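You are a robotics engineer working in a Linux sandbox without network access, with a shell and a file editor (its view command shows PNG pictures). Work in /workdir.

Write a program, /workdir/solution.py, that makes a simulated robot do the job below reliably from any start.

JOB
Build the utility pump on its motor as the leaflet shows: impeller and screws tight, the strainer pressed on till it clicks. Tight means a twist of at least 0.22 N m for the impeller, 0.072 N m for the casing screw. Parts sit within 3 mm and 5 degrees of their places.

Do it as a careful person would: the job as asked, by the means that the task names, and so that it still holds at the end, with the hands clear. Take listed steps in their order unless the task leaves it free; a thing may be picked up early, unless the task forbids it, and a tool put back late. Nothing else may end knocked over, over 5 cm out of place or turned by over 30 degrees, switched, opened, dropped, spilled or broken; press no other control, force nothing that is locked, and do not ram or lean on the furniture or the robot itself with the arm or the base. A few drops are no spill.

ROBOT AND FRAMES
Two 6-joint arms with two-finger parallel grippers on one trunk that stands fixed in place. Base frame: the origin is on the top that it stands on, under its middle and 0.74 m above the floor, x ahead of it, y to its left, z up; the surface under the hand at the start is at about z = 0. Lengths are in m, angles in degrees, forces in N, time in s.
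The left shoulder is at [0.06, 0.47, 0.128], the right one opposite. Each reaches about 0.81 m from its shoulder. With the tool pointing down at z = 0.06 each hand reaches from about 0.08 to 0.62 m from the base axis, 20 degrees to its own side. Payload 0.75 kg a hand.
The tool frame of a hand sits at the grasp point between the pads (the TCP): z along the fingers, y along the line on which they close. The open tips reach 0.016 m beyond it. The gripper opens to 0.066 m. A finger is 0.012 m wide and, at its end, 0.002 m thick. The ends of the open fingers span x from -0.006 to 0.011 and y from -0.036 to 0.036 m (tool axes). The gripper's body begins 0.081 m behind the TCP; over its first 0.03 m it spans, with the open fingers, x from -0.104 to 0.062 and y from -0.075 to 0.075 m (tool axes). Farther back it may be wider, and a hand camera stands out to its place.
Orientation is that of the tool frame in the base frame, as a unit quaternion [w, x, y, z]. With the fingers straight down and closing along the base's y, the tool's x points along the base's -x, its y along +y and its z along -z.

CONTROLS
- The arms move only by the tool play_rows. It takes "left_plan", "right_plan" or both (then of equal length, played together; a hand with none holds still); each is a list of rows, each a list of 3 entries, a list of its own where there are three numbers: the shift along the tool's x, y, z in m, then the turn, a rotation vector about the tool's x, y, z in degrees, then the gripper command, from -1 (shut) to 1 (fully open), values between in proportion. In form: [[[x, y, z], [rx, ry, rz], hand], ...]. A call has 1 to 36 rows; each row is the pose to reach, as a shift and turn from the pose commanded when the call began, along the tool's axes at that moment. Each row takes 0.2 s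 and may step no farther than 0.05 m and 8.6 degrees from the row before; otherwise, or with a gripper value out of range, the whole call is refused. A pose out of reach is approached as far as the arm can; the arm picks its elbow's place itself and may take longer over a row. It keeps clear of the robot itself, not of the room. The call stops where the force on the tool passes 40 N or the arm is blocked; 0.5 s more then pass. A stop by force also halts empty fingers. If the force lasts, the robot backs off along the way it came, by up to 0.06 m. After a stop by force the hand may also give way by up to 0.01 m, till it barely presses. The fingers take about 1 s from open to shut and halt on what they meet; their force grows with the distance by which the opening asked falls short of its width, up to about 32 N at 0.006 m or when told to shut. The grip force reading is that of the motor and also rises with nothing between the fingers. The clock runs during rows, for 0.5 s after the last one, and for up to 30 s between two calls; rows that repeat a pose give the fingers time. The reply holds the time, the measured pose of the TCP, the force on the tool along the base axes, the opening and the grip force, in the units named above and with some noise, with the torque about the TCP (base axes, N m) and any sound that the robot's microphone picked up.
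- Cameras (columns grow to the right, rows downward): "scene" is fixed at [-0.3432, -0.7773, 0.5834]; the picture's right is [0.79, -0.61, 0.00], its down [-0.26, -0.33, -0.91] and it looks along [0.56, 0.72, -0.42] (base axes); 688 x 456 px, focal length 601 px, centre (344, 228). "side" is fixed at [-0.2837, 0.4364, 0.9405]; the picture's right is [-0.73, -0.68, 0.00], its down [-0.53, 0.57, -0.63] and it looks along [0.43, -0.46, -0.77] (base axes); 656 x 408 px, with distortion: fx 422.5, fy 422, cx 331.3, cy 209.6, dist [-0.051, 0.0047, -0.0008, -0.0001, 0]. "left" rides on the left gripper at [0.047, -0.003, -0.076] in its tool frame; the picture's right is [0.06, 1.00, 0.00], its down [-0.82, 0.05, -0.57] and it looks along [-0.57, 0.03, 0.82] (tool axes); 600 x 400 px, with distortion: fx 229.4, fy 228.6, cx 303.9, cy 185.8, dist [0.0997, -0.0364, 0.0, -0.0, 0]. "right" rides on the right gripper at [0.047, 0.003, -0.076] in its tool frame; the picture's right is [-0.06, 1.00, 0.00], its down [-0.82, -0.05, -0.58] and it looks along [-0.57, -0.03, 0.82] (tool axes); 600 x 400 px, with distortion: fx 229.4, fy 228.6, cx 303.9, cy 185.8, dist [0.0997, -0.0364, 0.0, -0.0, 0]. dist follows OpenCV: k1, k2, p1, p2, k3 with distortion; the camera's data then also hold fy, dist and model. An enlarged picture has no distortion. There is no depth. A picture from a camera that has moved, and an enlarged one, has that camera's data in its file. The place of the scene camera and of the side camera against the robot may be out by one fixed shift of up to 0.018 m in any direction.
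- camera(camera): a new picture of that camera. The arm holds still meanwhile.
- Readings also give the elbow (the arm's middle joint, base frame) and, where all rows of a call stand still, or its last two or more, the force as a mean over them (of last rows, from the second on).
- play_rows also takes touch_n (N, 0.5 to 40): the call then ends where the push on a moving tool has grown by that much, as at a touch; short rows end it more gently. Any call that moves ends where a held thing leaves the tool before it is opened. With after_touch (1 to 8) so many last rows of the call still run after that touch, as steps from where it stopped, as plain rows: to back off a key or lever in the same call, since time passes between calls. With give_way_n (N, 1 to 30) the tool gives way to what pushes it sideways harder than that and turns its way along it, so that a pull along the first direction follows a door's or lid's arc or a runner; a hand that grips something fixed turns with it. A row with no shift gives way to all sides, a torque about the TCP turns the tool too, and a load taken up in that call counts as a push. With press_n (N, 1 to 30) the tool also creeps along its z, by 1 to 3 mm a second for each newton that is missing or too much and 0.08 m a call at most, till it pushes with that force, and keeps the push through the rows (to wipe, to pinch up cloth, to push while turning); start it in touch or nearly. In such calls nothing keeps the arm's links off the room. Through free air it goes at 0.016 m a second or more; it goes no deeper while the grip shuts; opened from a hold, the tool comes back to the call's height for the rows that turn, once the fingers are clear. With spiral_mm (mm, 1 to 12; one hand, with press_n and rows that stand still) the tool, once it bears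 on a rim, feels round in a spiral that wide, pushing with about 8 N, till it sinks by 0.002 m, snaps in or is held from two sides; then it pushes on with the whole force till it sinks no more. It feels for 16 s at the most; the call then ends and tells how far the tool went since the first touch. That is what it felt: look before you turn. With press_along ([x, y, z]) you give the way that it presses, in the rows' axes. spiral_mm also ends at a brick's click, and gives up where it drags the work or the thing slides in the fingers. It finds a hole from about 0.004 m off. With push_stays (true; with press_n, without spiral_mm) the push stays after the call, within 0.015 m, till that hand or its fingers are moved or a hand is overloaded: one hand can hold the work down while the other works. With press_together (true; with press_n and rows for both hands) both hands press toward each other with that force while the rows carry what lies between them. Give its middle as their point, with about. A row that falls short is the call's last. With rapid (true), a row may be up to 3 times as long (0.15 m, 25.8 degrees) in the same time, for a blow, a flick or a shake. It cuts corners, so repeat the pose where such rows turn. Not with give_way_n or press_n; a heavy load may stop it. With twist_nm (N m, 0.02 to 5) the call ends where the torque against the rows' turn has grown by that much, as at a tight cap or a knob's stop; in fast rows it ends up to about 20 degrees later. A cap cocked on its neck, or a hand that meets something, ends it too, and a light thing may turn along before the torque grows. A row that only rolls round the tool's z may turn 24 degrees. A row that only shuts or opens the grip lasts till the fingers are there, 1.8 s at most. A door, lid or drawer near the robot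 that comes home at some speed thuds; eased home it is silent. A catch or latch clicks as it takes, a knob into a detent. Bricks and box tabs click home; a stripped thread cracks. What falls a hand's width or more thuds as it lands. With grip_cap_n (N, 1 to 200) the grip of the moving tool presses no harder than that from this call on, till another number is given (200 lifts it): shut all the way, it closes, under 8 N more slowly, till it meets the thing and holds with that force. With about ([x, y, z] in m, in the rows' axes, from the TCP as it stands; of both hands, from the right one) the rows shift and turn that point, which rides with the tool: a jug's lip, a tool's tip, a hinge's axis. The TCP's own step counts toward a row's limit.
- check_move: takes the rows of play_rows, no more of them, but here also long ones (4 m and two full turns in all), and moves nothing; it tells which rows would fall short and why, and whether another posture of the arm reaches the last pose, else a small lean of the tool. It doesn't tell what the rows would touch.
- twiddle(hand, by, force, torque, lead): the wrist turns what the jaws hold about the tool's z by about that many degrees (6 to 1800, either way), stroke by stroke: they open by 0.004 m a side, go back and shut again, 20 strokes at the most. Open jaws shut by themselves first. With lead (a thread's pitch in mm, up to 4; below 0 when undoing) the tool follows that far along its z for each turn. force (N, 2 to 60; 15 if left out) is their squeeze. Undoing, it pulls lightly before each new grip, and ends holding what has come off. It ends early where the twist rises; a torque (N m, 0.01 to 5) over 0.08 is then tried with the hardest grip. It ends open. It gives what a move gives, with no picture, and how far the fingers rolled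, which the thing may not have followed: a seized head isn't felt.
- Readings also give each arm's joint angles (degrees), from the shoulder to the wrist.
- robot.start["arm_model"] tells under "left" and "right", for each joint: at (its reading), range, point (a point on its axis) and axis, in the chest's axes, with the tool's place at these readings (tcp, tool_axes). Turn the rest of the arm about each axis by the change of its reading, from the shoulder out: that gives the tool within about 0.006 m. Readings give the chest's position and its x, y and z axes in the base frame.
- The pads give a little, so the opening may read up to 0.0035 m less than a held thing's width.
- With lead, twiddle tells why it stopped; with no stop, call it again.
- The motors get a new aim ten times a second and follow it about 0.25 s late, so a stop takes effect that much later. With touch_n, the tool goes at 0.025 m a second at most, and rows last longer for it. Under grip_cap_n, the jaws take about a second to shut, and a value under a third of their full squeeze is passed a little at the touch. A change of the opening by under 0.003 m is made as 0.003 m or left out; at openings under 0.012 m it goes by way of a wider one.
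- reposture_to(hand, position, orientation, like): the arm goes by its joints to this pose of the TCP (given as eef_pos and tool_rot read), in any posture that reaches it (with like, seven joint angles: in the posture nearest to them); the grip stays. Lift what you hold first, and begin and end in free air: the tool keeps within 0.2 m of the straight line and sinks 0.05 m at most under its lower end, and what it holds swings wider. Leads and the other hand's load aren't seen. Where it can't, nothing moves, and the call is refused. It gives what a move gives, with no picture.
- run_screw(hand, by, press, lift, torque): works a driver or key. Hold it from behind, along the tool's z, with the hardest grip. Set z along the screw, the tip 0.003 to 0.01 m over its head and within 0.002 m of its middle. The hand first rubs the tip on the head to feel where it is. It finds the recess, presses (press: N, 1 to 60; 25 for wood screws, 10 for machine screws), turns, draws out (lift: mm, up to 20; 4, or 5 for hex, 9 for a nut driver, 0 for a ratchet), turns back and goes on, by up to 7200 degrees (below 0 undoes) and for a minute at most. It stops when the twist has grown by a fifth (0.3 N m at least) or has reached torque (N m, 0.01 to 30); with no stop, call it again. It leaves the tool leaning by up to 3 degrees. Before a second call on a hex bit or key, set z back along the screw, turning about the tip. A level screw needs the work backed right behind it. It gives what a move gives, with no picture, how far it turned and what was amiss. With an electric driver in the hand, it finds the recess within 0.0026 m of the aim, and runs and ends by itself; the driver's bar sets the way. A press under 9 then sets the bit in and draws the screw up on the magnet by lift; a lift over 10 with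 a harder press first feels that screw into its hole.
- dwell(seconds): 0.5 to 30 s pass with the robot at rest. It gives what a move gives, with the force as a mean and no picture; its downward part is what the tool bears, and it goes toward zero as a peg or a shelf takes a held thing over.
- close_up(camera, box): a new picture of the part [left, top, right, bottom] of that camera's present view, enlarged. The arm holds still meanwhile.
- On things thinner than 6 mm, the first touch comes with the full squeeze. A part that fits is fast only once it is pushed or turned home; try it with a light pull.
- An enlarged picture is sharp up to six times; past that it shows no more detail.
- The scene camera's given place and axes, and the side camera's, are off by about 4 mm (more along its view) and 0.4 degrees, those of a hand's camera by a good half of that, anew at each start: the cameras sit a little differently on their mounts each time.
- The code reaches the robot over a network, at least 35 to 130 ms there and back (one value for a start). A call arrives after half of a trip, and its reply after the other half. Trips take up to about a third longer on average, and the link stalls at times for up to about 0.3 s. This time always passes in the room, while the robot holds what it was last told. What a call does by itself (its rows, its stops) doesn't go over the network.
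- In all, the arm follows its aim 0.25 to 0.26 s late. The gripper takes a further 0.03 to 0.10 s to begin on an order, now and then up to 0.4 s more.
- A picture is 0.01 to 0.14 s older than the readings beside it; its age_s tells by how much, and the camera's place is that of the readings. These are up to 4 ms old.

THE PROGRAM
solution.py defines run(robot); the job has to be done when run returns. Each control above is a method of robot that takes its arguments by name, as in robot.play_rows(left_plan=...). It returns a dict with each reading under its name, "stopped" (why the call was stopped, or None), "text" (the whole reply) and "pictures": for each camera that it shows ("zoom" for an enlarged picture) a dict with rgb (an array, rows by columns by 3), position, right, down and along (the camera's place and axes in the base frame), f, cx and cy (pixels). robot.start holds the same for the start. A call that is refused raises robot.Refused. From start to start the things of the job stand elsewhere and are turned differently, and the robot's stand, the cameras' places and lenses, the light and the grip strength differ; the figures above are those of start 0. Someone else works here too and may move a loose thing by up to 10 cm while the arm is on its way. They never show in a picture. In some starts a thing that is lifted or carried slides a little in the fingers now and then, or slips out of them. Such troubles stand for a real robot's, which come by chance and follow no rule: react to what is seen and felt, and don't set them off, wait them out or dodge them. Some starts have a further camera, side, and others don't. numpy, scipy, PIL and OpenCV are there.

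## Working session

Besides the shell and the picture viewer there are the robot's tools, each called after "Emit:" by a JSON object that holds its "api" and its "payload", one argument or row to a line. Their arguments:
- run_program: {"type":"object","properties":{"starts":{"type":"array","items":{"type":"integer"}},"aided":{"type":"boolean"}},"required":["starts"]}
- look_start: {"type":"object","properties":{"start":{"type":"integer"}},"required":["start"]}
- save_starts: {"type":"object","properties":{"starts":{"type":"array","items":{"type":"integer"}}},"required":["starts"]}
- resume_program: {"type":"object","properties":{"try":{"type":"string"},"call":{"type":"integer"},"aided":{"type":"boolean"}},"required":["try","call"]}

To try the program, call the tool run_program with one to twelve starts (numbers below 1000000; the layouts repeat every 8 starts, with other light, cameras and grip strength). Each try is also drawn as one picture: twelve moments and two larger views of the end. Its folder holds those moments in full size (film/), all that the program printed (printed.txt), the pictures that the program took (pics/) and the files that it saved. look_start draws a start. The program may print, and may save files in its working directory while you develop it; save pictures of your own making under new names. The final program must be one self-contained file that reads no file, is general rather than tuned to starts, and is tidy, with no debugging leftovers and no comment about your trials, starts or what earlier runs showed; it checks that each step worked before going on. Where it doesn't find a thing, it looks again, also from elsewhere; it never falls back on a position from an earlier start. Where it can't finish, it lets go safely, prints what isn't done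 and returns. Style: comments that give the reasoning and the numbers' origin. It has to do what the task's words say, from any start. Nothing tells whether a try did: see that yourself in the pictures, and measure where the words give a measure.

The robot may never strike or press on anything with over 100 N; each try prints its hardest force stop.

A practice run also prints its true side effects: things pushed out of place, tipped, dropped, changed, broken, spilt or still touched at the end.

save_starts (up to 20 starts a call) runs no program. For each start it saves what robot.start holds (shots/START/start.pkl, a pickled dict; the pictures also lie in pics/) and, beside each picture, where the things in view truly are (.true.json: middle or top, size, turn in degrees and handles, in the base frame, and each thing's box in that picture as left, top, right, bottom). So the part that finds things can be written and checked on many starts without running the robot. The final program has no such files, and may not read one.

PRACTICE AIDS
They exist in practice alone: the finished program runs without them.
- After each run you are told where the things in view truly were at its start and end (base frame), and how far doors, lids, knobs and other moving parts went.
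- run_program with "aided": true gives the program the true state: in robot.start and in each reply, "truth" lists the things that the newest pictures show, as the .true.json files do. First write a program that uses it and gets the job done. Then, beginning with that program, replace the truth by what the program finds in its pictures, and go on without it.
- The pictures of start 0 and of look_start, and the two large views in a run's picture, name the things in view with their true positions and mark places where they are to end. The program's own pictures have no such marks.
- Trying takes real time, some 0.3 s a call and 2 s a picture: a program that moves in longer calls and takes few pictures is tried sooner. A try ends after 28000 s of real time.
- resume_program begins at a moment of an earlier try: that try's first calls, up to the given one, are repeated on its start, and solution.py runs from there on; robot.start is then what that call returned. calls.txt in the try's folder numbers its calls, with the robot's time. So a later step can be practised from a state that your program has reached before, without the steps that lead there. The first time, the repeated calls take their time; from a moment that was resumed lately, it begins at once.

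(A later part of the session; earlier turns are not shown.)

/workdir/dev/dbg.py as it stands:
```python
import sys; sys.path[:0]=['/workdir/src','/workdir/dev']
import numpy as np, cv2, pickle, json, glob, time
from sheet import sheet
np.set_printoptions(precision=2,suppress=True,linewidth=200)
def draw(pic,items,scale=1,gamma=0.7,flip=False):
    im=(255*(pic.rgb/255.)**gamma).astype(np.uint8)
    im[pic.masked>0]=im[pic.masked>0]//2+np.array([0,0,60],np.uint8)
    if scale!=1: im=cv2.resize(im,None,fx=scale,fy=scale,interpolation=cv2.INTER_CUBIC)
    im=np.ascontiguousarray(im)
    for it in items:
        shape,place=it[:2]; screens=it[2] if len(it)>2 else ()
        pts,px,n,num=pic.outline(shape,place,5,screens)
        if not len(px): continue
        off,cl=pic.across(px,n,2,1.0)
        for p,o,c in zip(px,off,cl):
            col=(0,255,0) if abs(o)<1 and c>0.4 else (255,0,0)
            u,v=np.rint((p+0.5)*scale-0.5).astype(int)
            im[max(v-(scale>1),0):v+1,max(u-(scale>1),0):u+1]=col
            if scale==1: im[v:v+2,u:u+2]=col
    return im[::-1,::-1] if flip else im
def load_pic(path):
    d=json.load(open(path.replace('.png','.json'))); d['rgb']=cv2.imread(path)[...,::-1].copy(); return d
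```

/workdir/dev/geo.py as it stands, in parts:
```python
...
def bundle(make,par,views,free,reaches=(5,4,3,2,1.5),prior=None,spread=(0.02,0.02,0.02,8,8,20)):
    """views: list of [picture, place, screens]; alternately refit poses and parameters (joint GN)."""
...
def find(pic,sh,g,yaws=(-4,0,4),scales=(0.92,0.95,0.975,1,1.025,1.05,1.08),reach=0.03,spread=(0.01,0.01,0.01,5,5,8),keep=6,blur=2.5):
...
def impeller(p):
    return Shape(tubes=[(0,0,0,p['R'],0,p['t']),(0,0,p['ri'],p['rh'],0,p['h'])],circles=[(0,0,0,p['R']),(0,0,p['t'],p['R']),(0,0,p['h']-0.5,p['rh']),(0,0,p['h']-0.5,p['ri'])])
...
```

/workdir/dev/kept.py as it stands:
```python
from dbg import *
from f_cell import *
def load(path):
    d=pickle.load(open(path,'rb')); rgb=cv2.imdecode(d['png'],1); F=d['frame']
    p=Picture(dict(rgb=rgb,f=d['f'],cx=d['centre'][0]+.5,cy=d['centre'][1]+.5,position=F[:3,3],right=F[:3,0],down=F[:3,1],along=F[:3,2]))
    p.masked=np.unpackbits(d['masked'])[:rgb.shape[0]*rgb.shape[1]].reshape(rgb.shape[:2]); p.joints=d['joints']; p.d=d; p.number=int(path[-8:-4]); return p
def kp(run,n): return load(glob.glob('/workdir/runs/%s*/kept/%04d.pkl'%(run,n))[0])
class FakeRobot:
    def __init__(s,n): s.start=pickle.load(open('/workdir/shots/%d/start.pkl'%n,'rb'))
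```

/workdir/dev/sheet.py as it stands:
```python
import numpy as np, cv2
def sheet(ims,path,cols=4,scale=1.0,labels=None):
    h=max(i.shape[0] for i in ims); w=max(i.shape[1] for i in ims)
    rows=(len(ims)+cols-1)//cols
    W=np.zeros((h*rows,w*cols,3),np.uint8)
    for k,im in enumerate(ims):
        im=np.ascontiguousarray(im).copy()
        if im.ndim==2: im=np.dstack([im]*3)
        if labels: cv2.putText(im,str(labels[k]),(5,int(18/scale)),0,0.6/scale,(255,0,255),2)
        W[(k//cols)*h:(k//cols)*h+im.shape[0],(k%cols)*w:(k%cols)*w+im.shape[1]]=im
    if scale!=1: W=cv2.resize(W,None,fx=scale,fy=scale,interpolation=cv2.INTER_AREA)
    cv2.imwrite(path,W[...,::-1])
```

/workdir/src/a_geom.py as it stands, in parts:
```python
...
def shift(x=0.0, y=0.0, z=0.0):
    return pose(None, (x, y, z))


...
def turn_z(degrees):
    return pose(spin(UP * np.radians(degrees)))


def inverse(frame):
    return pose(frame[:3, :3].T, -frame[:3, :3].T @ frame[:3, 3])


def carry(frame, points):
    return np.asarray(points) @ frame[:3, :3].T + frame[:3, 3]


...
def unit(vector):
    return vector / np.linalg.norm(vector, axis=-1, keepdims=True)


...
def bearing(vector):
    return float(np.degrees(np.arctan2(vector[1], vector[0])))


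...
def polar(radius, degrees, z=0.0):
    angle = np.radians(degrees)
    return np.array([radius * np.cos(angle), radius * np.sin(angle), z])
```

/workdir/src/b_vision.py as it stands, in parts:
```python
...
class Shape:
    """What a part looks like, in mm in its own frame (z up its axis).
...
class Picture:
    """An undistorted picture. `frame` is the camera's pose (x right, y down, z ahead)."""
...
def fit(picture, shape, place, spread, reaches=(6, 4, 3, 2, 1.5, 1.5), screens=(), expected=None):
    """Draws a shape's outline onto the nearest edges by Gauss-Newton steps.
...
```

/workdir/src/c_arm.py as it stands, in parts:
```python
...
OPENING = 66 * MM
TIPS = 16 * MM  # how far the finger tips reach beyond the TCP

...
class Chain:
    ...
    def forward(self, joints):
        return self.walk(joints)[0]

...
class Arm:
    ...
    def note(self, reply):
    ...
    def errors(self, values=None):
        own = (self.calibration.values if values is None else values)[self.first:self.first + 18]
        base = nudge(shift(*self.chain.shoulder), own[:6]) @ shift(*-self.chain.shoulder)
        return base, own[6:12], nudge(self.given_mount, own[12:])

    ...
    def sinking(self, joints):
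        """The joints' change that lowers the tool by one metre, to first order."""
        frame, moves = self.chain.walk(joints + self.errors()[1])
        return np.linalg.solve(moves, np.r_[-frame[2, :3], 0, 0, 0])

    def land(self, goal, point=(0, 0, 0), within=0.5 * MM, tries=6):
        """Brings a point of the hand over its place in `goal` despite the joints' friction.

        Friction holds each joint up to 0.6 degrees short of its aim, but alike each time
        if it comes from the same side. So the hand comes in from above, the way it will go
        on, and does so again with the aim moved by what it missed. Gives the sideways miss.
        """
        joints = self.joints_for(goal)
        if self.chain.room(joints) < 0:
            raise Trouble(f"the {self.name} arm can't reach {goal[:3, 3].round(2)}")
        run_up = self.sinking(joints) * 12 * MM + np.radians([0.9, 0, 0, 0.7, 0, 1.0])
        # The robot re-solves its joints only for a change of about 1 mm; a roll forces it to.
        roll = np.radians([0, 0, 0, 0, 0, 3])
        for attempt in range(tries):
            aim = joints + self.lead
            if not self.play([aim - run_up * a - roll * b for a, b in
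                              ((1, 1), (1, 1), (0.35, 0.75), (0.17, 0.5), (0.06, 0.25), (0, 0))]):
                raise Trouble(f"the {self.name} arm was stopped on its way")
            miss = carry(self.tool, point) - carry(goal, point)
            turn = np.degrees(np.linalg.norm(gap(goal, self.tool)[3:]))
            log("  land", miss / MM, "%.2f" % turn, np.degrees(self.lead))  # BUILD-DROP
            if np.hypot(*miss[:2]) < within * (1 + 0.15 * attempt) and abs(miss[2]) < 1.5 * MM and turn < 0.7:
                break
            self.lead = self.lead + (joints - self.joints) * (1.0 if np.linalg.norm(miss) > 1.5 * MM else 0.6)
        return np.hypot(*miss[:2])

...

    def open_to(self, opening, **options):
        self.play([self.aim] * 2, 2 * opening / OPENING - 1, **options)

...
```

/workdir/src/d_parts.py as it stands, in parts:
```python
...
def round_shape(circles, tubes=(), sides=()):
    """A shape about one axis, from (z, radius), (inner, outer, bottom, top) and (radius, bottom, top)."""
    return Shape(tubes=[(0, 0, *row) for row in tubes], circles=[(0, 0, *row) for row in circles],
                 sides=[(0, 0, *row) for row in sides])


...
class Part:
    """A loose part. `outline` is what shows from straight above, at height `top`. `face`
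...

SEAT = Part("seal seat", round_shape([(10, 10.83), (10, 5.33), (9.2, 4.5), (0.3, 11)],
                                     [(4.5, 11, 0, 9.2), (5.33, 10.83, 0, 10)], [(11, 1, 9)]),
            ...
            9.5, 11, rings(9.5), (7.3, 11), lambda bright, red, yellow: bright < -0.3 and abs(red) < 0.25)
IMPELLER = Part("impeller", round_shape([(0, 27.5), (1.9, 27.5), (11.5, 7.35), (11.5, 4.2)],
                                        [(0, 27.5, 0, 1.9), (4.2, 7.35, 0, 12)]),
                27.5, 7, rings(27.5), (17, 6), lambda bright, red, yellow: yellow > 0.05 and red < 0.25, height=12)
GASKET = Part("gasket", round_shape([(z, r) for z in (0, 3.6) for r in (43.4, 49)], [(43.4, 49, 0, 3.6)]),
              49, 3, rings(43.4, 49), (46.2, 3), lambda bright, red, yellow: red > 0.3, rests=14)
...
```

View /workdir/v/a.png

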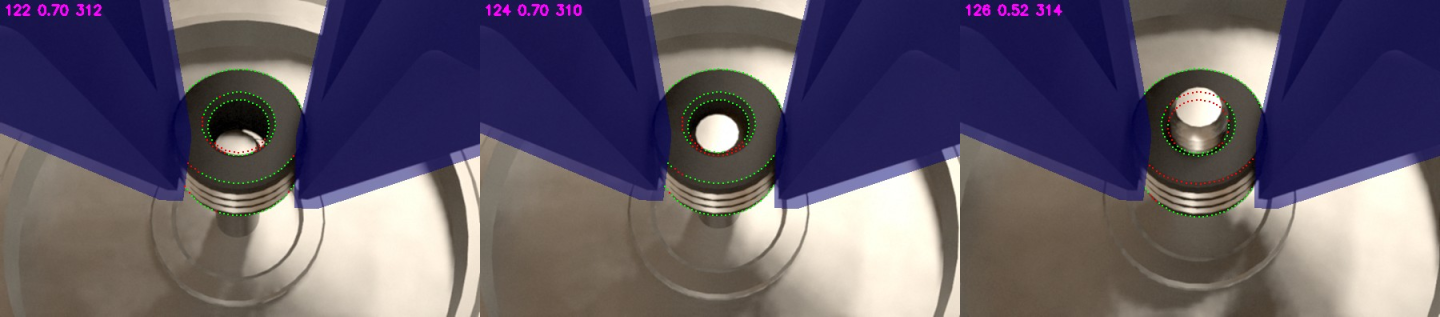

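```bash
cd /workdir
python3 - <<'E'
s=open('src/c_arm.py').read()
old=s[s.index("        run_up = self.sinking(joints) * 12 * MM"):s.index("        # The robot re-solves")]
new='''        run_up = self.sinking(joints) * 12 * MM
        run_up = np.where(run_up < np.radians(-0.1), -1, 1) * np.maximum(np.abs(run_up), RUN_UP)
'''
s=s.replace(old,new)
s=s.replace('''TIPS = 16 * MM''','''RUN_UP = np.radians([0.9, 1.3, 0.9, 0.7, 1.1, 1.0])  # a little over each joint's friction band
TIPS = 16 * MM''')
s=s.replace('''    def open_to(self''','''    def press(self, force, seconds, **options):
        """Pushes straight down. The robot moves its own aim meanwhile, so that is lost."""
        rows = self.rows([self.aim] * round(seconds / 0.2), self.grip)
        down = -self.chain.forward(self.joints + self.errors()[1])[2, :3]
        self.note(self.robot.play_rows(**{self.name + "_plan": rows}, press_n=force, press_along=down.tolist(), **options))
        self.aim = self.joints + self.lead

    def open_to(self''')
open('src/c_arm.py','w').write(s)
E
python3 - <<'E'
import sys; sys.path[:0]=['/workdir/src','/workdir/dev']
import pickle,x1,cv2,numpy as np
from sheet import sheet
cl,cr,D=pickle.load(open('/workdir/runs/010_start15/D.pkl','rb'))
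print(len(D),type(D[0]), D[0].keys() if isinstance(D[0],dict) else '')
E
```

```text
38 <class 'dict'> dict_keys(['tag', 'hand', 'q', 'qr', 'read', 'w', 'zoom'])
```

```bash
cd /workdir; python3 - <<'E'
import sys; sys.path[:0]=['/workdir/src','/workdir/dev']
import pickle,x1,cv2,numpy as np
from sheet import sheet
cl,cr,D=pickle.load(open('/workdir/runs/010_start15/D.pkl','rb'))
print([(i,d['tag']) for i,d in enumerate(D)])
ims=[np.asarray(d['zoom']['rgb'])[::-1,::-1] for d in D if 'imp' in str(d['tag'])]
sheet(ims[:4],'v/a.png',2,1)
E
```

```text
[(0, 'fingers'), (1, 'tips'), (2, 'motor'), (3, 'motor'), (4, 'motor'), (5, 'motor'), (6, 'motor'), (7, 'motor'), (8, 'motor'), (9, 'motor'), (10, 'motor'), (11, 'motor'), (12, 'motor'), (13, 'impeller'), (14, 'impeller'), (15, 'impeller'), (16, 'impeller'), (17, 'casing gasket'), (18, 'casing gasket'), (19, 'casing gasket'), (20, 'seal seat'), (21, 'seal seat'), (22, 'seal seat'), (23, 'seal seat'), (24, 'shaft seal'), (25, 'shaft seal'), (26, 'shaft seal'), (27, 'shaft seal'), (28, 'fingers'), (29, 'tips'), (30, 'motor'), (31, 'motor'), (32, 'motor'), (33, 'motor'), (34, 'motor'), (35, 'motor'), (36, 'motor'), (37, 'motor')]
```

View /workdir/v/a.png

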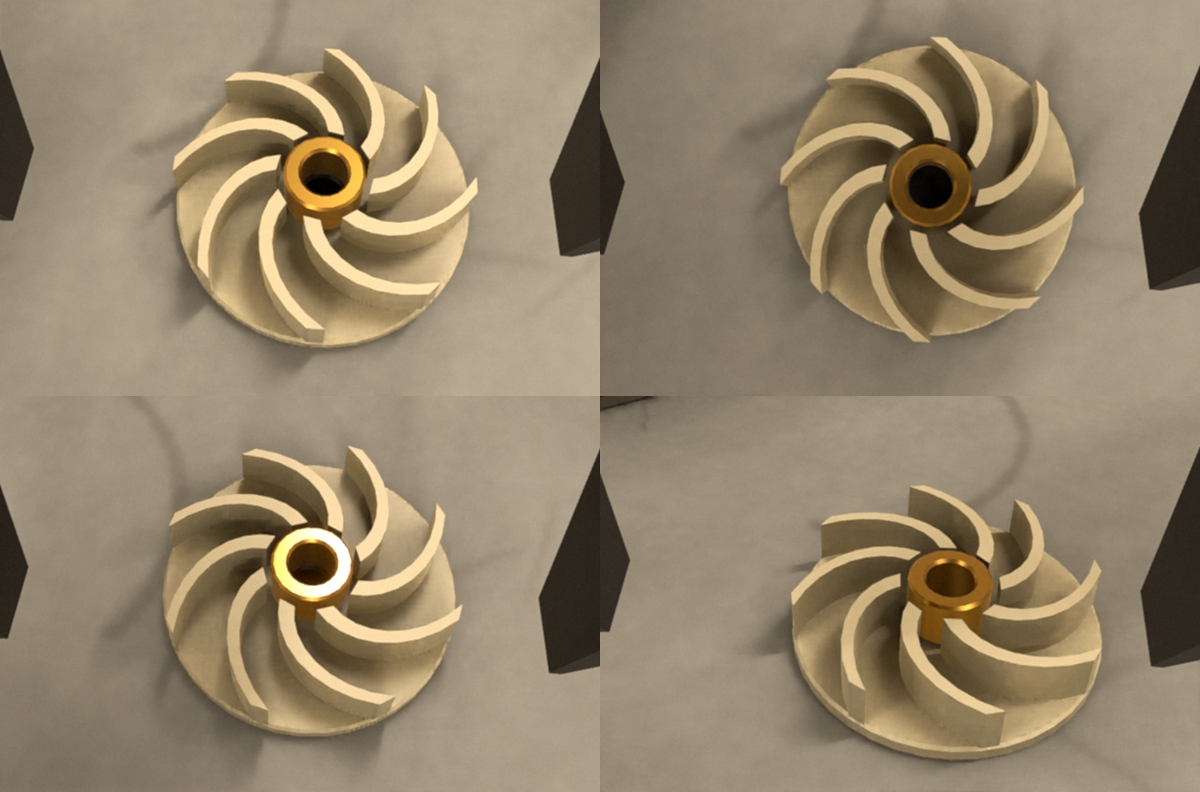

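```bash
cd /workdir; cat dev/geo.py | cut -c1-260; cat dev/t7.py | cut -c1-260; grep -n "impeller" dev/t*.py | cut -c1-200
```

```text
from dbg import *
from b_vision import *
from scipy.optimize import least_squares
def bundle(make,par,views,free,reaches=(5,4,3,2,1.5),prior=None,spread=(0.02,0.02,0.02,8,8,20)):
    """views: list of [picture, place, screens]; alternately refit poses and parameters (joint GN)."""
    par=dict(par)
    for reach in reaches:
        sh=make(par); blocks=[]
        for v in views:
            pic,place=v[0],v[1]
            eye=inverse(place)[:3,3]; sp=3*np.linalg.norm(place[:3,3])/pic.f
            pts,px,n,num=pic.outline(sh,place,3,v[2] if len(v)>2 else ())
            if len(pts)<8: blocks.append(None); continue
            off,cl=pic.across(px,n,reach,1.0)
            # derivative of each point wrt parameters: same edge number, same angle/fraction
            dP=[]
            for k in free:
                p2=dict(par); p2[k]+=0.01; s2=make(p2)
                d=np.zeros_like(pts); nc=len(sh.circles); nl=len(sh.lines)
                for e in np.unique(num):
                    m=num==e
                    if e<nc:
                        a,b=sh.circles[e],s2.circles[e]; u=(pts[m]-a[:3])/a[3]; d[m]=b[:3]-a[:3]+u*(b[3]-a[3])
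                    elif e<nc+nl:
                        a,b=sh.lines[e-nc],s2.lines[e-nc]; f=((pts[m]-a[0])@(a[1]-a[0])/np.sum((a[1]-a[0])**2))[:,None]; d[m]=(b[0]-a[0])*(1-f)+(b[1]-a[1])*f
                    else:
                        a,b=sh.sides[(e-nc-nl)//2],s2.sides[(e-nc-nl)//2]; u=(pts[m,:2]-a[:2])/a[2]; d[m,:2]=b[:2]-a[:2]+u*(b[2]-a[2])
                dP.append(d/0.01)
            here=carry(place,pts)
            push=np.c_[n,-np.sum(n*here[:,:2],1)/here[:,2]]*(pic.f/here[:,2:])@place[:3,:3]
            A=np.c_[push,np.cross(pts,push)]; B=np.stack([np.sum(push*d,1) for d in dP],1) if free else np.zeros((len(pts),0))
            blocks.append((A,B,off,cl))
        N=6*len(views)+len(free); x=np.zeros(N); F=6*len(views)
        for it in range(4):
            H=np.zeros((N,N)); g=np.zeros(N)
            H[np.arange(F),np.arange(F)]+=np.tile(1/np.r_[spread[:3],np.radians(spread[3:])]**2,len(views)); H[np.arange(F,N),np.arange(F,N)]+=1/1.0**2
            for i,b in enumerate(blocks):
                if b is None: continue
                A,B,off,cl=b; idx=np.r_[6*i:6*i+6,F:N]; J=np.c_[A,B]; r=off-J@x[idx]
                w=cl*np.maximum(0,1-(r/reach)**2)**2
                H[np.ix_(idx,idx)]+=J.T@(J*w[:,None]); g[idx]+=J.T@(w*off)
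            x=np.linalg.solve(H,g)
        for i,v in enumerate(views): v[1]=nudge(v[1],x[6*i:6*i+6])
        for j,k in enumerate(free): par[k]+=x[F+j]
    sd=np.sqrt(np.diag(np.linalg.inv(H))[F:])
    print(' '.join(f'{k}={par[k]:.2f}({s:.2f})' for k,s in zip(free,sd)))
    return par
def dark_mask(pic):
    m=(cv2.blur(pic.rgb,(5,5)).max(2)<48).astype(np.uint8)
    n,lab,st,_=cv2.connectedComponentsWithStats(m)
    keep=np.zeros(n,bool); keep[lab[-1,:]]=True; keep[lab[:,0]]=True; keep[lab[:,-1]]=True; keep[0]=False
    pic.masked=cv2.dilate(keep[lab].astype(np.uint8),np.ones((9,9)))
def motor(p):
    E=[polar(p['Re'],a)[:2] for a in (0,p['A1'],-p['A2'])]
    return Shape(tubes=[(0,0,0,p['Rf'],-p['Hf'],0),(0,0,p['Ri'],p['Rs'],0,p['Hs']-3),(0,0,p['Ri'],p['Rt'],0,p['Hs']),(0,0,0,p['rs'],0,p['Hsh']),(0,0,p['c1'],p['c2'],0,p['Hc'])]+[(*e,0,p['re'],-p['He'],p['ze']) for e in E],
      circles=[(0,0,0,p['Rf']),(0,0,p['Hs'],p['Ri']),(0,0,p['Hs'],p['Rt']),(0,0,-p['Hf'],p['Rf']),(0,0,p['Hsh'],p['rt']),(0,0,p['Hc'],p['c2']),(0,0,p['Hc'],p['c1'])]+[(*e,p['ze'],p['re']) for e in E]+[(*e,p['ze']-p['dh'],p['rh']) for e in E],
      sides=[(0,0,p['rs'],1,p['Hsh']-7),(0,0,p['Rf'],-p['Hf'],0)]+[(*e,p['re'],-p['He'],p['ze']) for e in E])
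def find(pic,sh,g,yaws=(-4,0,4),scales=(0.92,0.95,0.975,1,1.025,1.05,1.08),reach=0.03,spread=(0.01,0.01,0.01,5,5,8),keep=6,blur=2.5):
    gs=[]
    for yaw in yaws:
      for s in scales:
        h=g@turn_z(yaw); h[:3,3]*=s; gs.append(h)
    best=None
    for _,c,ray in slide_search(pic,sh,gs,reach,blur=blur,keep=keep):
        c=pose(c[:3,:3],unit(ray)*np.linalg.norm(c[:3,3]))
        f=fit(pic,sh,c,spread,(12,10,8,6,4,3,2,1.5,1.5))
        if best is None or f.score>best.score: best=f
    return best
def ring(p):
    return Shape(tubes=[(0,0,p['ri'],p['ro'],0,p['h']-p['dz']),(0,0,p['rc'],p['rt'],0,p['h'])],circles=[(0,0,p['h'],p['rt']),(0,0,p['h'],p['rc']),(0,0,p['h']-p['dz'],p['ri']),(0,0,p['zb'],p['ro'])],sides=[(0,0,p['ro'],1,p['h']-1)])
def gasket(p):
    return Shape(tubes=[(0,0,p['ri'],p['ro'],0,p['h'])],circles=[(0,0,z,r) for z in (0,p['h']) for r in (p['ri'],p['ro'])])
def impeller(p):
    return Shape(tubes=[(0,0,0,p['R'],0,p['t']),(0,0,p['ri'],p['rh'],0,p['h'])],circles=[(0,0,0,p['R']),(0,0,p['t'],p['R']),(0,0,p['h']-0.5,p['rh']),(0,0,p['h']-0.5,p['ri'])])
def strainer(p):
    return Shape(tubes=[(0,0,0,p['R'],0,p['z1']),(0,0,0,p['rt'],0,p['h'])],circles=[(0,0,0,p['R']),(0,0,p['h'],p['rt']),(0,0,p['z1'],p['R']),(0,0,p['z2'],p['R'])],sides=[(0,0,p['R'],0,p['z1'])])
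def casing(p):
    E=[polar(p['Re'],a)[:2] for a in (0,125,-125)]
    return Shape(tubes=[(0,0,0,p['R'],0,p['H']),(0,0,p['ni'],p['no'],p['H'],p['Hn'])]+[(*e,0,p['re'],0,p['He']) for e in E],
      circles=[(0,0,p['H']-0.3,p['R']),(0,0,0,p['R']),(0,0,p['Hn'],p['ni']),(0,0,p['Hn'],p['no']),(0,0,p['H']+0.1,p['no'])]+[(*e,p['He'],p['re']) for e in E]+[(*e,p['He']+0.01,p['rh']) for e in E]+[(*e,0,p['re']) for e in E],
      sides=[(0,0,p['R'],0,p['H']),(0,0,p['no'],p['H'],p['Hn'])]+[(*e,p['re'],0,p['He']) for e in E])
from geo import *
from x1 import *
cL,cR,D=pickle.load(open('../runs/009_start7/D.pkl','rb'))
def M0(DD):
    Ms=[inverse(d['read'])@Picture(d['zoom']).frame for d in DD]
    return pose(Rotation.from_matrix([m[:3,:3] for m in Ms]).mean().as_matrix(),np.mean([m[:3,3] for m in Ms],0))
ML=M0(D[:34]); MR=M0([d for d in D if d['hand']=='right']); print(ML,MR)
# hand-picked
obs={'A':[(335,197),(580,210),(386,200),(532,207),(422,203),(497,205)],'B':[(341,229),(571,240),(387,232),(527,238),(422,235),(493,237)],
 'C':[(207,560),(690,560),(285,545),(605,560),(350,555),(545,560)],'J':[(60,273),(850,306),(135,272),(790,303),(210,272),(735,297)]}
for k,o in obs.items():
    def res(x):
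        r=[]
        for i,uv in enumerate(o):
            d=D[2*(i//2)]; p=Picture(d['zoom']) if 'p' not in d else d['p']; d['p']=p; s=(-1,1)[i%2]
            P=np.array([x[0],s*(x[1]+d['w']*500)+x[3],x[2]])*MM
            r+=list(p.pixel(carry(inverse(ML),P))-(np.array(uv)/1.5-0.17))
        return np.r_[r,x[3]*0.3]
    r=least_squares(res,[0,0,0,0]); print(k,r.x,r.fun)
dev/t6.py:8: ([13,14,15,16],impeller,dict(R=27.5,t=2,h=12,rh=7.5,ri=4),['t','h','rh','ri'],(0.257,0.225,0)),
```

```bash
cd /workdir; cat dev/t6.py | cut -c1-260
```

```text
from geo import *
from x1 import *
cl,cr,D=pickle.load(open('/workdir/runs/010_start15/D.pkl','rb')); C=pickle.load(open('cams10.pkl','rb'))
ims=[]
for I,make,P,free,W in [
 ([20,21,22,23],ring,dict(ro=11,rt=10.6,rc=5.3,ri=4.5,h=10,dz=0.8,zb=0.3),['rt','rc','ri','zb'],(0.036,0.229,0)),
 ([24,25,26,27],ring,dict(ro=9.5,rt=9.2,rc=5,ri=4.2,h=11,dz=0.8,zb=0.3),['rt','rc','ri','zb'],(-0.038,0.166,0)),
 ([13,14,15,16],impeller,dict(R=27.5,t=2,h=12,rh=7.5,ri=4),['t','h','rh','ri'],(0.257,0.225,0)),
 ([17,18,19],gasket,dict(ro=49,ri=44,h=4),['ri','h'],(0.231,0.377,0.014))]:
    V=[]
    for i in I:
        pic=Picture(D[i]['zoom']); f=find(pic,make(P),inverse(C[i])@shift(*W),yaws=(0,),spread=(0.01,0.01,0.01,.5,.5,.1)); V.append([pic,f.place])
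    P=bundle(make,P,V,free,(8,6,5,4,3,3,2,2),spread=(0.01,0.01,0.01,.1,.1,.1))
    A=[];b=[]
    for i,v in zip(I,V):
        w=C[i]@v[1]; print(i,w[:3,3]*1000,np.degrees(spin_vector(w[:3,:3])))
        A.append(np.c_[np.eye(3),C[i][:3,3]-w[:3,3]]); b.append(C[i][:3,3])
        ims.append(draw(v[0],[(make(P),v[1])],flip=True))
    x=np.linalg.lstsq(np.vstack(A),np.concatenate(b),rcond=None)[0]; print('pos',x[:3]*1000,'scale %.4f'%x[3])
D=pickle.load(open('/workdir/runs/005_start7/D.pkl','rb'))
for I,make,P,free,W in [
 ([35,36,37,38,39,40],casing,dict(R=50,H=38,Hn=50,ni=13,no=17,Re=60,re=6.5,He=38,rh=2.8),['R','H','Hn','ni','no','re','He','rh'],shift(0.285,-0.205,0)@turn_z(1)),
 ([41,42,43],strainer,dict(R=26,rt=25,h=24,z1=22,z2=7),['rt','h','z1','z2'],shift(0.228,-0.396,0))]:
    V=[]
    for i in I:
        pic=Picture(D[i]['zoom']); f=find(pic,make(P),inverse(pic.frame)@W,spread=(0.01,0.01,0.01,2,2,5),yaws=(-8,-4,0,4,8),reach=0.04); V.append([pic,f.place])
    P=bundle(make,P,V,free,(8,6,5,4,3,3,2,2),spread=(0.01,0.01,0.01,.5,.5,2))
    for i,v in zip(I,V):
        w=v[0].frame@v[1]; print(i,w[:3,3]*1000,np.degrees(spin_vector(w[:3,:3])))
        ims.append(draw(v[0],[(make(P),v[1])],flip=True,gamma=0.5))
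sheet(ims,'../v/a.png',5,0.67)
```

```bash
cd /workdir/dev; cat > t15.py <<'E'
from geo import *
from x1 import *
cl,cr,D=pickle.load(open('/workdir/runs/010_start15/D.pkl','rb')); C=pickle.load(open('cams10.pkl','rb'))
def imp(p):
    lines=[]
    u=np.linspace(0,1,7)
    r=p['r0']+(p['r1']-p['r0'])*u; th=p['a']*u+p['b']*u*u+p['c']*u*u*u; z=p['h0']+(p['h1']-p['h0'])*u
    mid=np.array([polar(*q) for q in zip(r,th,z)]); tang=unit(np.gradient(mid[:,:2],axis=0,edge_order=2)); n=np.c_[-tang[:,1],tang[:,0],0*u]
    for k in range(9):
        T=turn_z(40*k)
        for s in (1,-1):
            e=carry(T,mid+s*n*p['w']); lines+=list(zip(e[:-1],e[1:]))
    return Shape(tubes=[(0,0,0,p['R'],0,p['t']),(0,0,p['ri'],p['rh'],0,p['h'])],circles=[(0,0,p['t'],p['R']),(0,0,p['h']-0.5,p['rh']),(0,0,p['h']-0.5,p['ri'])],lines=lines)
P=dict(R=27.5,t=1.9,h=12,rh=7.35,ri=4.2,r0=9,r1=27.5,a=30,b=24,c=0,h0=9,h1=8,w=1.1)
V=[]
for i in [13,14,15,16]:
    pic=Picture(D[i]['zoom']); f=find(pic,impeller(P),inverse(C[i])@shift(0.257,0.225,0),yaws=(0,),spread=(0.01,0.01,0.01,.5,.5,.1))
    fs=[fit(pic,imp(P),f.place@turn_z(t),(1e-4,1e-4,1e-4,.1,.1,5),(10,8,6,4)) for t in range(0,40,4)]
    f=max(fs,key=lambda f:f.score); V.append([pic,f.place]); print(f.score,bearing((C[i]@f.place)[:3,0]))
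for rep in range(4):
    P=bundle(imp,P,V,['a','b','c','h0','h1','w','h','rh','ri','t'],(8,6,5,4,3,3,2,2),spread=(0.01,0.01,0.01,.1,.1,3))
sheet([draw(v[0],[(imp(P),v[1])],flip=True) for v in V],'../v/a.png',2,1)
print([fit(v[0],imp(P),v[1],(1e-3,1e-3,1e-3,.1,.1,5)).score for v in V])
E
python3 t15.py
```

```text
0.298329063154251 12.145733496904777
0.31089394067661785 3.751556707017588
0.2749520407851387 28.772772207305295
0.26324233962701926 14.592426427790354
a=36.60(0.49) b=19.17(0.78) c=-0.36(0.53) h0=8.87(0.50) h1=8.25(0.50) w=1.08(0.01) h=12.18(0.50) rh=7.13(0.02) ri=4.26(0.02) t=1.62(0.50)
a=41.85(0.49) b=17.27(0.78) c=-1.47(0.53) h0=8.51(0.50) h1=8.45(0.50) w=0.98(0.01) h=12.28(0.50) rh=7.06(0.02) ri=4.25(0.02) t=1.67(0.50)
a=42.67(0.49) b=15.43(0.78) c=-0.55(0.53) h0=8.54(0.50) h1=8.42(0.50) w=0.97(0.01) h=12.29(0.50) rh=7.03(0.02) ri=4.28(0.02) t=1.67(0.50)
a=43.17(0.49) b=13.81(0.78) c=0.39(0.53) h0=8.57(0.50) h1=8.34(0.50) w=0.96(0.01) h=12.33(0.50) rh=7.03(0.02) ri=4.40(0.02) t=1.66(0.50)
[0.2806821064137999, 0.30275593400060974, 0.3135956713702555, 0.31249810686006]
```

View /workdir/v/a.png

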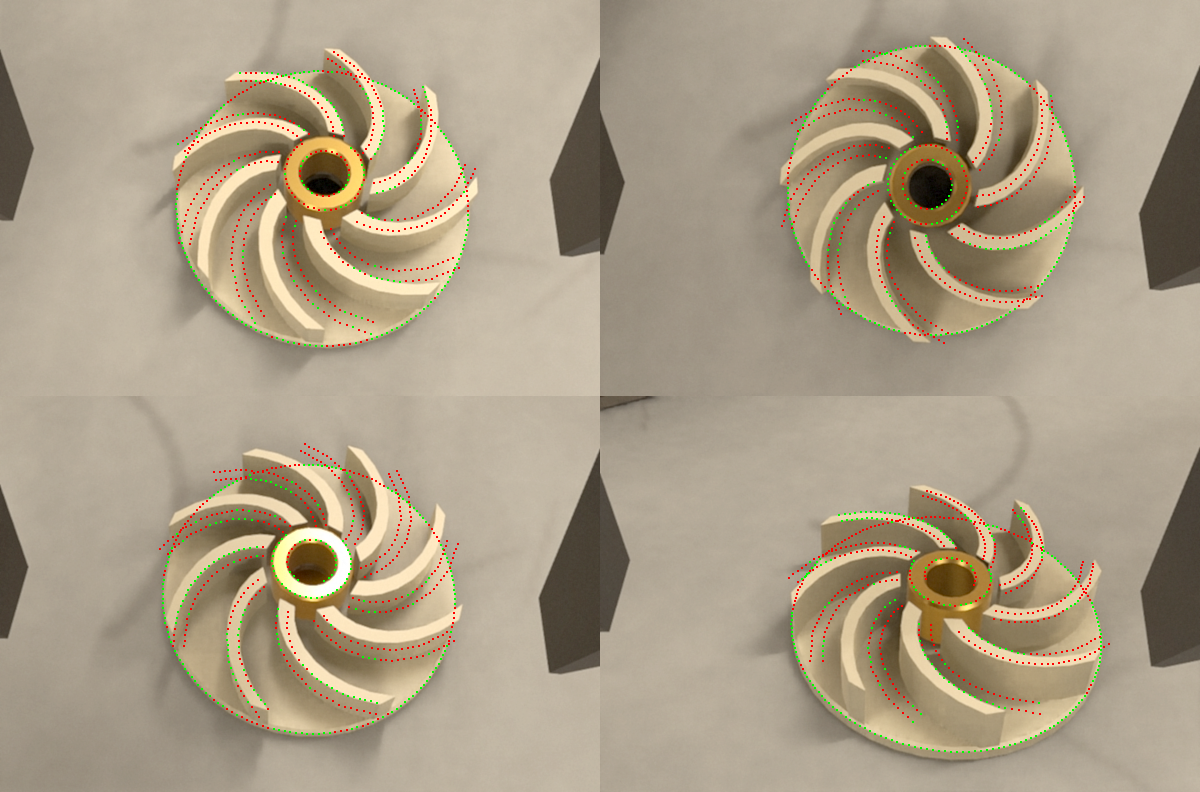

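```bash
cd /workdir/dev; sed -i 's/range(9)/range(8)/; s/turn_z(40\*k)/turn_z(45*k)/; s/range(0,40,4)/range(0,45,3)/; s/a=30,b=24/a=42,b=14/; s/circles=\[(0,0,p\[.t.\],p\[.R.\]),/circles=[(0,0,0,p["R"]),(0,0,p["t"],p["R"]),/' t15.py; python3 t15.py
```

```text
0.37891074932695484 19.939540200278717
0.47928881937864987 25.01787807232085
0.33488871962893346 20.53102532113571
0.3331132407840832 33.40540174091066
a=55.47(0.47) b=11.10(0.77) c=-7.56(0.51) h0=8.77(0.06) h1=8.30(0.06) w=1.03(0.01) h=12.14(0.07) rh=7.31(0.02) ri=4.18(0.02) t=1.71(0.04)
a=55.29(0.47) b=10.49(0.77) c=-5.96(0.50) h0=8.44(0.06) h1=9.45(0.05) w=1.01(0.01) h=12.61(0.06) rh=7.29(0.02) ri=4.18(0.02) t=1.78(0.05)
a=56.41(0.47) b=8.69(0.77) c=-5.32(0.50) h0=8.92(0.07) h1=9.49(0.05) w=1.01(0.01) h=12.80(0.06) rh=7.28(0.02) ri=4.17(0.02) t=1.80(0.05)
a=57.92(0.47) b=6.92(0.77) c=-5.04(0.50) h0=9.57(0.06) h1=9.17(0.05) w=1.01(0.01) h=12.83(0.06) rh=7.28(0.02) ri=4.17(0.02) t=1.80(0.04)
[0.3738302554475165, 0.6207260321329771, 0.34227401656955353, 0.3825261956842838]
```

View /workdir/v/a.png

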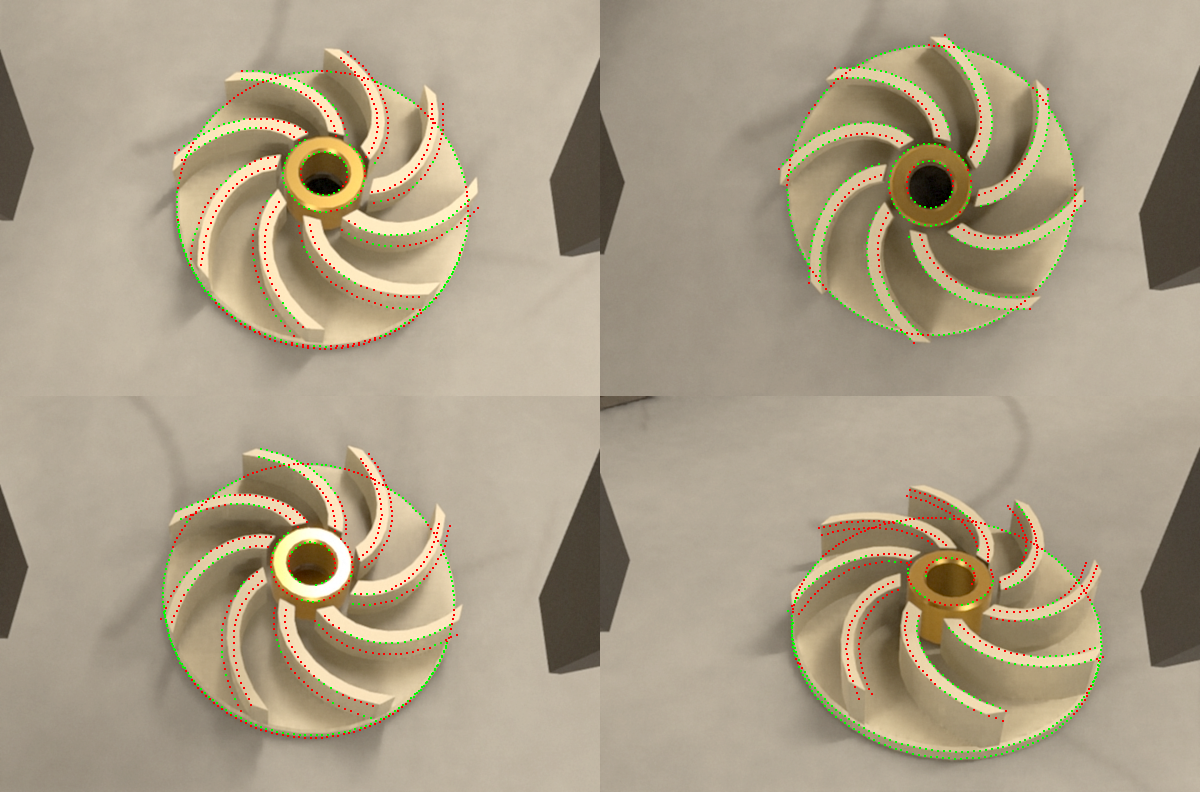

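```bash
cd /workdir/dev; sed -i 's/a=42,b=14,c=0,h0=9,h1=8/a=57.9,b=6.9,c=-5,h0=11,h1=10.5/; s/r1=27.5/r1=27/' t15.py; python3 t15.py
```

```text
0.49039826238602097 19.76787786349093
0.5428093203113105 19.717669113412406
0.47823487811177456 19.73767876862279
0.521046413889844 19.658610786535707
a=57.68(0.43) b=4.77(0.75) c=-3.56(0.47) h0=10.70(0.05) h1=10.63(0.05) w=1.01(0.01) h=11.52(0.05) rh=7.35(0.01) ri=4.22(0.02) t=1.72(0.04)
a=58.04(0.43) b=4.03(0.75) c=-3.14(0.47) h0=10.70(0.05) h1=10.63(0.05) w=1.01(0.01) h=11.52(0.05) rh=7.35(0.01) ri=4.22(0.02) t=1.72(0.04)
a=58.18(0.43) b=3.73(0.75) c=-2.96(0.47) h0=10.70(0.05) h1=10.63(0.05) w=1.01(0.01) h=11.52(0.05) rh=7.35(0.01) ri=4.22(0.02) t=1.72(0.04)
a=58.24(0.43) b=3.60(0.75) c=-2.89(0.47) h0=10.70(0.05) h1=10.63(0.05) w=1.01(0.01) h=11.52(0.05) rh=7.35(0.01) ri=4.22(0.02) t=1.72(0.04)
[0.598541205132179, 0.6236744815368985, 0.5817787463089157, 0.6186274018575448]
```

View /workdir/v/a.png

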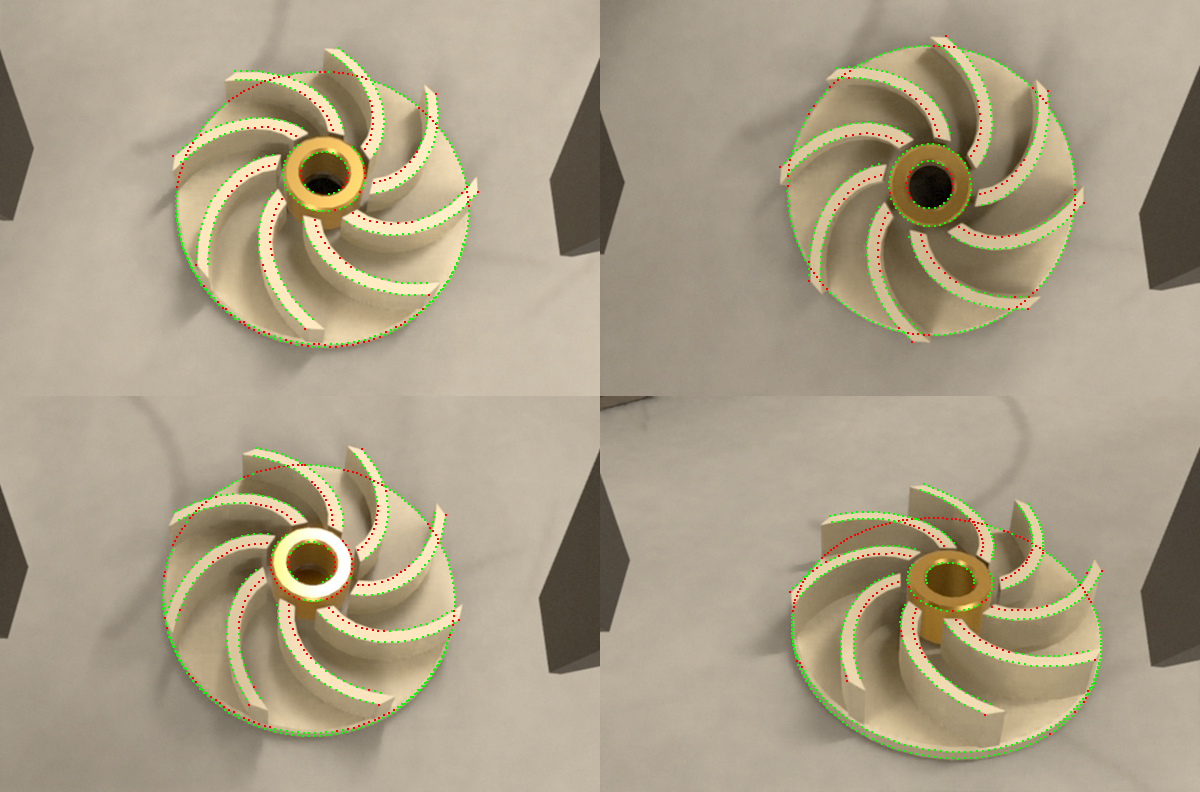

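```bash
cd /workdir/dev; sed -i "s/e=carry(T,mid+s\*n\*p\['w'\])/e=carry(T,mid+s*n*(p['w']+(p['w2']-p['w'])*u)[:,None])/; s/w=1.1)/w=1.35,w2=1.05)/; s/\['a','b','c','h0','h1','w',/['a','h0','h1','w','w2',/; s/a=57.9,b=6.9,c=-5/a=59,b=0,c=0/" t15.py; python3 t15.py | tail -3
```

```text
a=56.57(0.07) h0=10.69(0.05) h1=10.62(0.04) w=1.48(0.01) w2=0.85(0.01) h=11.51(0.05) rh=7.35(0.01) ri=4.22(0.02) t=1.71(0.04)
a=56.57(0.07) h0=10.69(0.05) h1=10.62(0.04) w=1.48(0.01) w2=0.85(0.01) h=11.51(0.05) rh=7.35(0.01) ri=4.22(0.02) t=1.71(0.04)
[0.6749083726894108, 0.6867194554083016, 0.6602415062128631, 0.6907697205290161]
```

```bash
cd /workdir; python3 - <<'E'
import sys; sys.path[:0]=['src']
from a_geom import *
u=np.linspace(0,1,13); r=9+18*u
mid=np.array([polar(a,b) for a,b in zip(r,56.57*u)]); t=unit(np.gradient(mid[:,:2],axis=0,edge_order=2)); n=np.c_[-t[:,1],t[:,0],0*u]
for s in (1,-1):
    e=mid+s*n*(1.48-0.63*u)[:,None]; R=np.hypot(*e[:,:2].T); th=np.degrees(np.arctan2(e[:,1],e[:,0]))
    print(np.interp([10,13,16,19,22,26],R,th).round(1))
E
python3 - <<'E'
s=open('/workdir/src/d_parts.py').read()
old=s[s.index('IMPELLER = Part('):s.index('GASKET = Part(')]
new='''# Each of the eight vanes has two top edges, given as their bearings at these radii.
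VANE_RADII, VANE_EDGES = (10, 13, 16, 19, 22, 26), ((12.6, 19.8, 27.9, 36.4, 45.0, 56.8), (-6.9, 4.7, 15.7, 26.2, 36.5, 49.9))
VANES = Shape(lines=[[polar(VANE_RADII[i], edge[i] + 45 * vane, 10.65) for i in (piece, piece + 1)]
                     for vane in range(8) for edge in VANE_EDGES for piece in range(5)])
IMPELLER = Part("impeller", VANES + round_shape([(0, 27.5), (1.7, 27.5), (11.05, 7.35), (11.05, 4.2)],
                                                [(0, 27.5, 0, 1.7), (4.2, 7.35, 0, 11.5), (25, 26, 0, 8)]),
                27.5, 10.65, VANES, (17, 6), lambda bright, red, yellow: yellow > 0.05 and red < 0.25,
                turns=range(0, 45, 5), height=12)
'''
open('/tmp/new.txt','w').write(new)
E
```

```text
[12.2 19.6 27.7 36.2 44.9 56.7]
[-6.8  5.  15.9 26.3 36.5 49.9]
```

```bash
cd /workdir; python3 - <<'E'
s=open('/workdir/src/d_parts.py').read()
old=s[s.index('IMPELLER = Part('):s.index('GASKET = Part(')]
new='''IMPELLER = Part("impeller", vanes(10.65) + round_shape([(0, 27.5), (1.7, 27.5), (11.05, 7.35), (11.05, 4.2)],
                                                       [(0, 27.5, 0, 1.7), (4.2, 7.35, 0, 11.5), (22, 23, 0, 8)]),
                27.5, 10.65, vanes(0), (17, 6), lambda bright, red, yellow: yellow > 0.05 and red < 0.25,
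                turns=range(0, 45, 5), height=12)
'''
s=s.replace(old,new)
s=s.replace('''SEAT = Part(''','''def vanes(z):
    """The top edges of the impeller's eight vanes, from their bearings at six radii."""
    radii = (10, 13, 16, 19, 22, 26)
    edges = ((12.2, 19.6, 27.7, 36.2, 44.9, 56.7), (-6.8, 5.0, 15.9, 26.3, 36.5, 49.9))
    return Shape(lines=[[polar(radii[i], edge[i] + turn, z) for i in (piece, piece + 1)]
                        for turn in range(0, 360, 45) for edge in edges for piece in range(5)])


SEAT = Part(''')
open('/workdir/src/d_parts.py','w').write(s)
E
cat dev/t14.py dev/t13.py | cut -c1-240; ls runs/012_start16/kept; ls shots/16 shots/16/pics
```

```text
from kept import *
O=pickle.load(open('obs12.pkl','rb')); ims=[]
for s,n in ((18,20),(23,67)):
    o=[o for o in O[s][0] if o[5]==n][0]; p=kp(f'012_start{s}',n); ims.append(draw(p,[(MOTOR,o[3])],scale=3,gamma=1,flip=True)[100:1188,200:1650])
sheet(ims,'../v/a.png',1,1)
from kept import *
from scipy.optimize import least_squares
O=pickle.load(open('obs12.pkl','rb'))
sig=np.sqrt(np.diag(Calibration().doubt))[:18]
def levers(arm,q):
    T,J=arm.chain.walk(q)
    # height gained by hand's centre of mass per radian of each joint
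    com=np.array([-0.01,0,-0.11]); return T[2,:3]@(J[:3]+np.cross(J[3:].T,com).T)
for mode in ('none','grav','grav+scale'):
  allr=[];ks=[];table=[]
  for s,(obs,vals) in O.items():
    for name in ('left','right'):
        cal=Calibration(); arm=Arm(FakeRobot(s),name,cal); ob=[o for o in obs if o[1]==name]; F=arm.first
        LV=[levers(arm,o[2]) for o in ob]; L0=np.mean(LV[1:],0)
        def res(x,raw=False):
            v=np.zeros(40); v[F:F+18]=x[:18]; v[36:]=x[18],x[19],0.1,x[20]; r=[]
            for o,l in zip(ob,LV):
                if o[0]=='f':
                    if not raw: r.append(gap(inverse(arm.errors(v)[2]),o[3])/np.r_[[0.0003]*3,[0.02]*3])
                    continue
                q=o[2]-(x[21:27]*(l-L0) if mode!='none' else 0)
                p=o[3].copy(); p[:3,3]*=1+(x[27] if 'scale' in mode else 0)
                g=gap(inverse(arm.camera_at(q,v))@cal.motor(v),p)
                r.append(g if raw else np.linalg.solve(np.linalg.cholesky(np.linalg.inv(o[4])+np.diag(np.r_[[0.15*MM]*3,np.radians([0.12]*3)]**2)),g))
            if raw: return np.array(r)*np.r_[[1e3]*3,[57.3]*3]
            return np.r_[np.concatenate(r),x[:18]/sig,x[21:27]/0.3,x[27]/0.01]
        x=np.r_[vals[F:F+18],vals[36],vals[37],vals[39],np.zeros(7)]
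        r=least_squares(res,x,x_scale=np.r_[sig,.01,.01,.01,[.1]*6,.01]); R=res(r.x,True); allr.append(R); ks.append(np.r_[r.x[21:27],r.x[27]*100])
        if mode=='none' and name=='right' and s in (16,23): print(s,'\n',np.c_[R,np.degrees([o[2] for o in ob[1:]])])
  print(mode,'rms',np.sqrt(np.mean(np.vstack(allr)**2,0)))
  if mode!='none': print(np.array(ks))
0001.pkl
0002.pkl
0005.pkl
0008.pkl
0011.pkl
0014.pkl
0017.pkl
0020.pkl
0023.pkl
0026.pkl
0029.pkl
0032.pkl
0035.pkl
0038.pkl
0041.pkl
0044.pkl
0047.pkl
0050.pkl
0053.pkl
0058.pkl
0061.pkl
0064.pkl
0067.pkl
0070.pkl
0073.pkl
0076.pkl
0079.pkl
0082.pkl
0085.pkl
0088.pkl
0091.pkl
0094.pkl
0097.pkl
0100.pkl
shots/16:
pics
start.pkl

shots/16/pics:
000_left.json
000_left.png
000_left.true.json
000_right.json
000_right.png
000_right.true.json
000_scene.json
000_scene.png
000_scene.true.json
000_side.json
000_side.png
000_side.true.json
```

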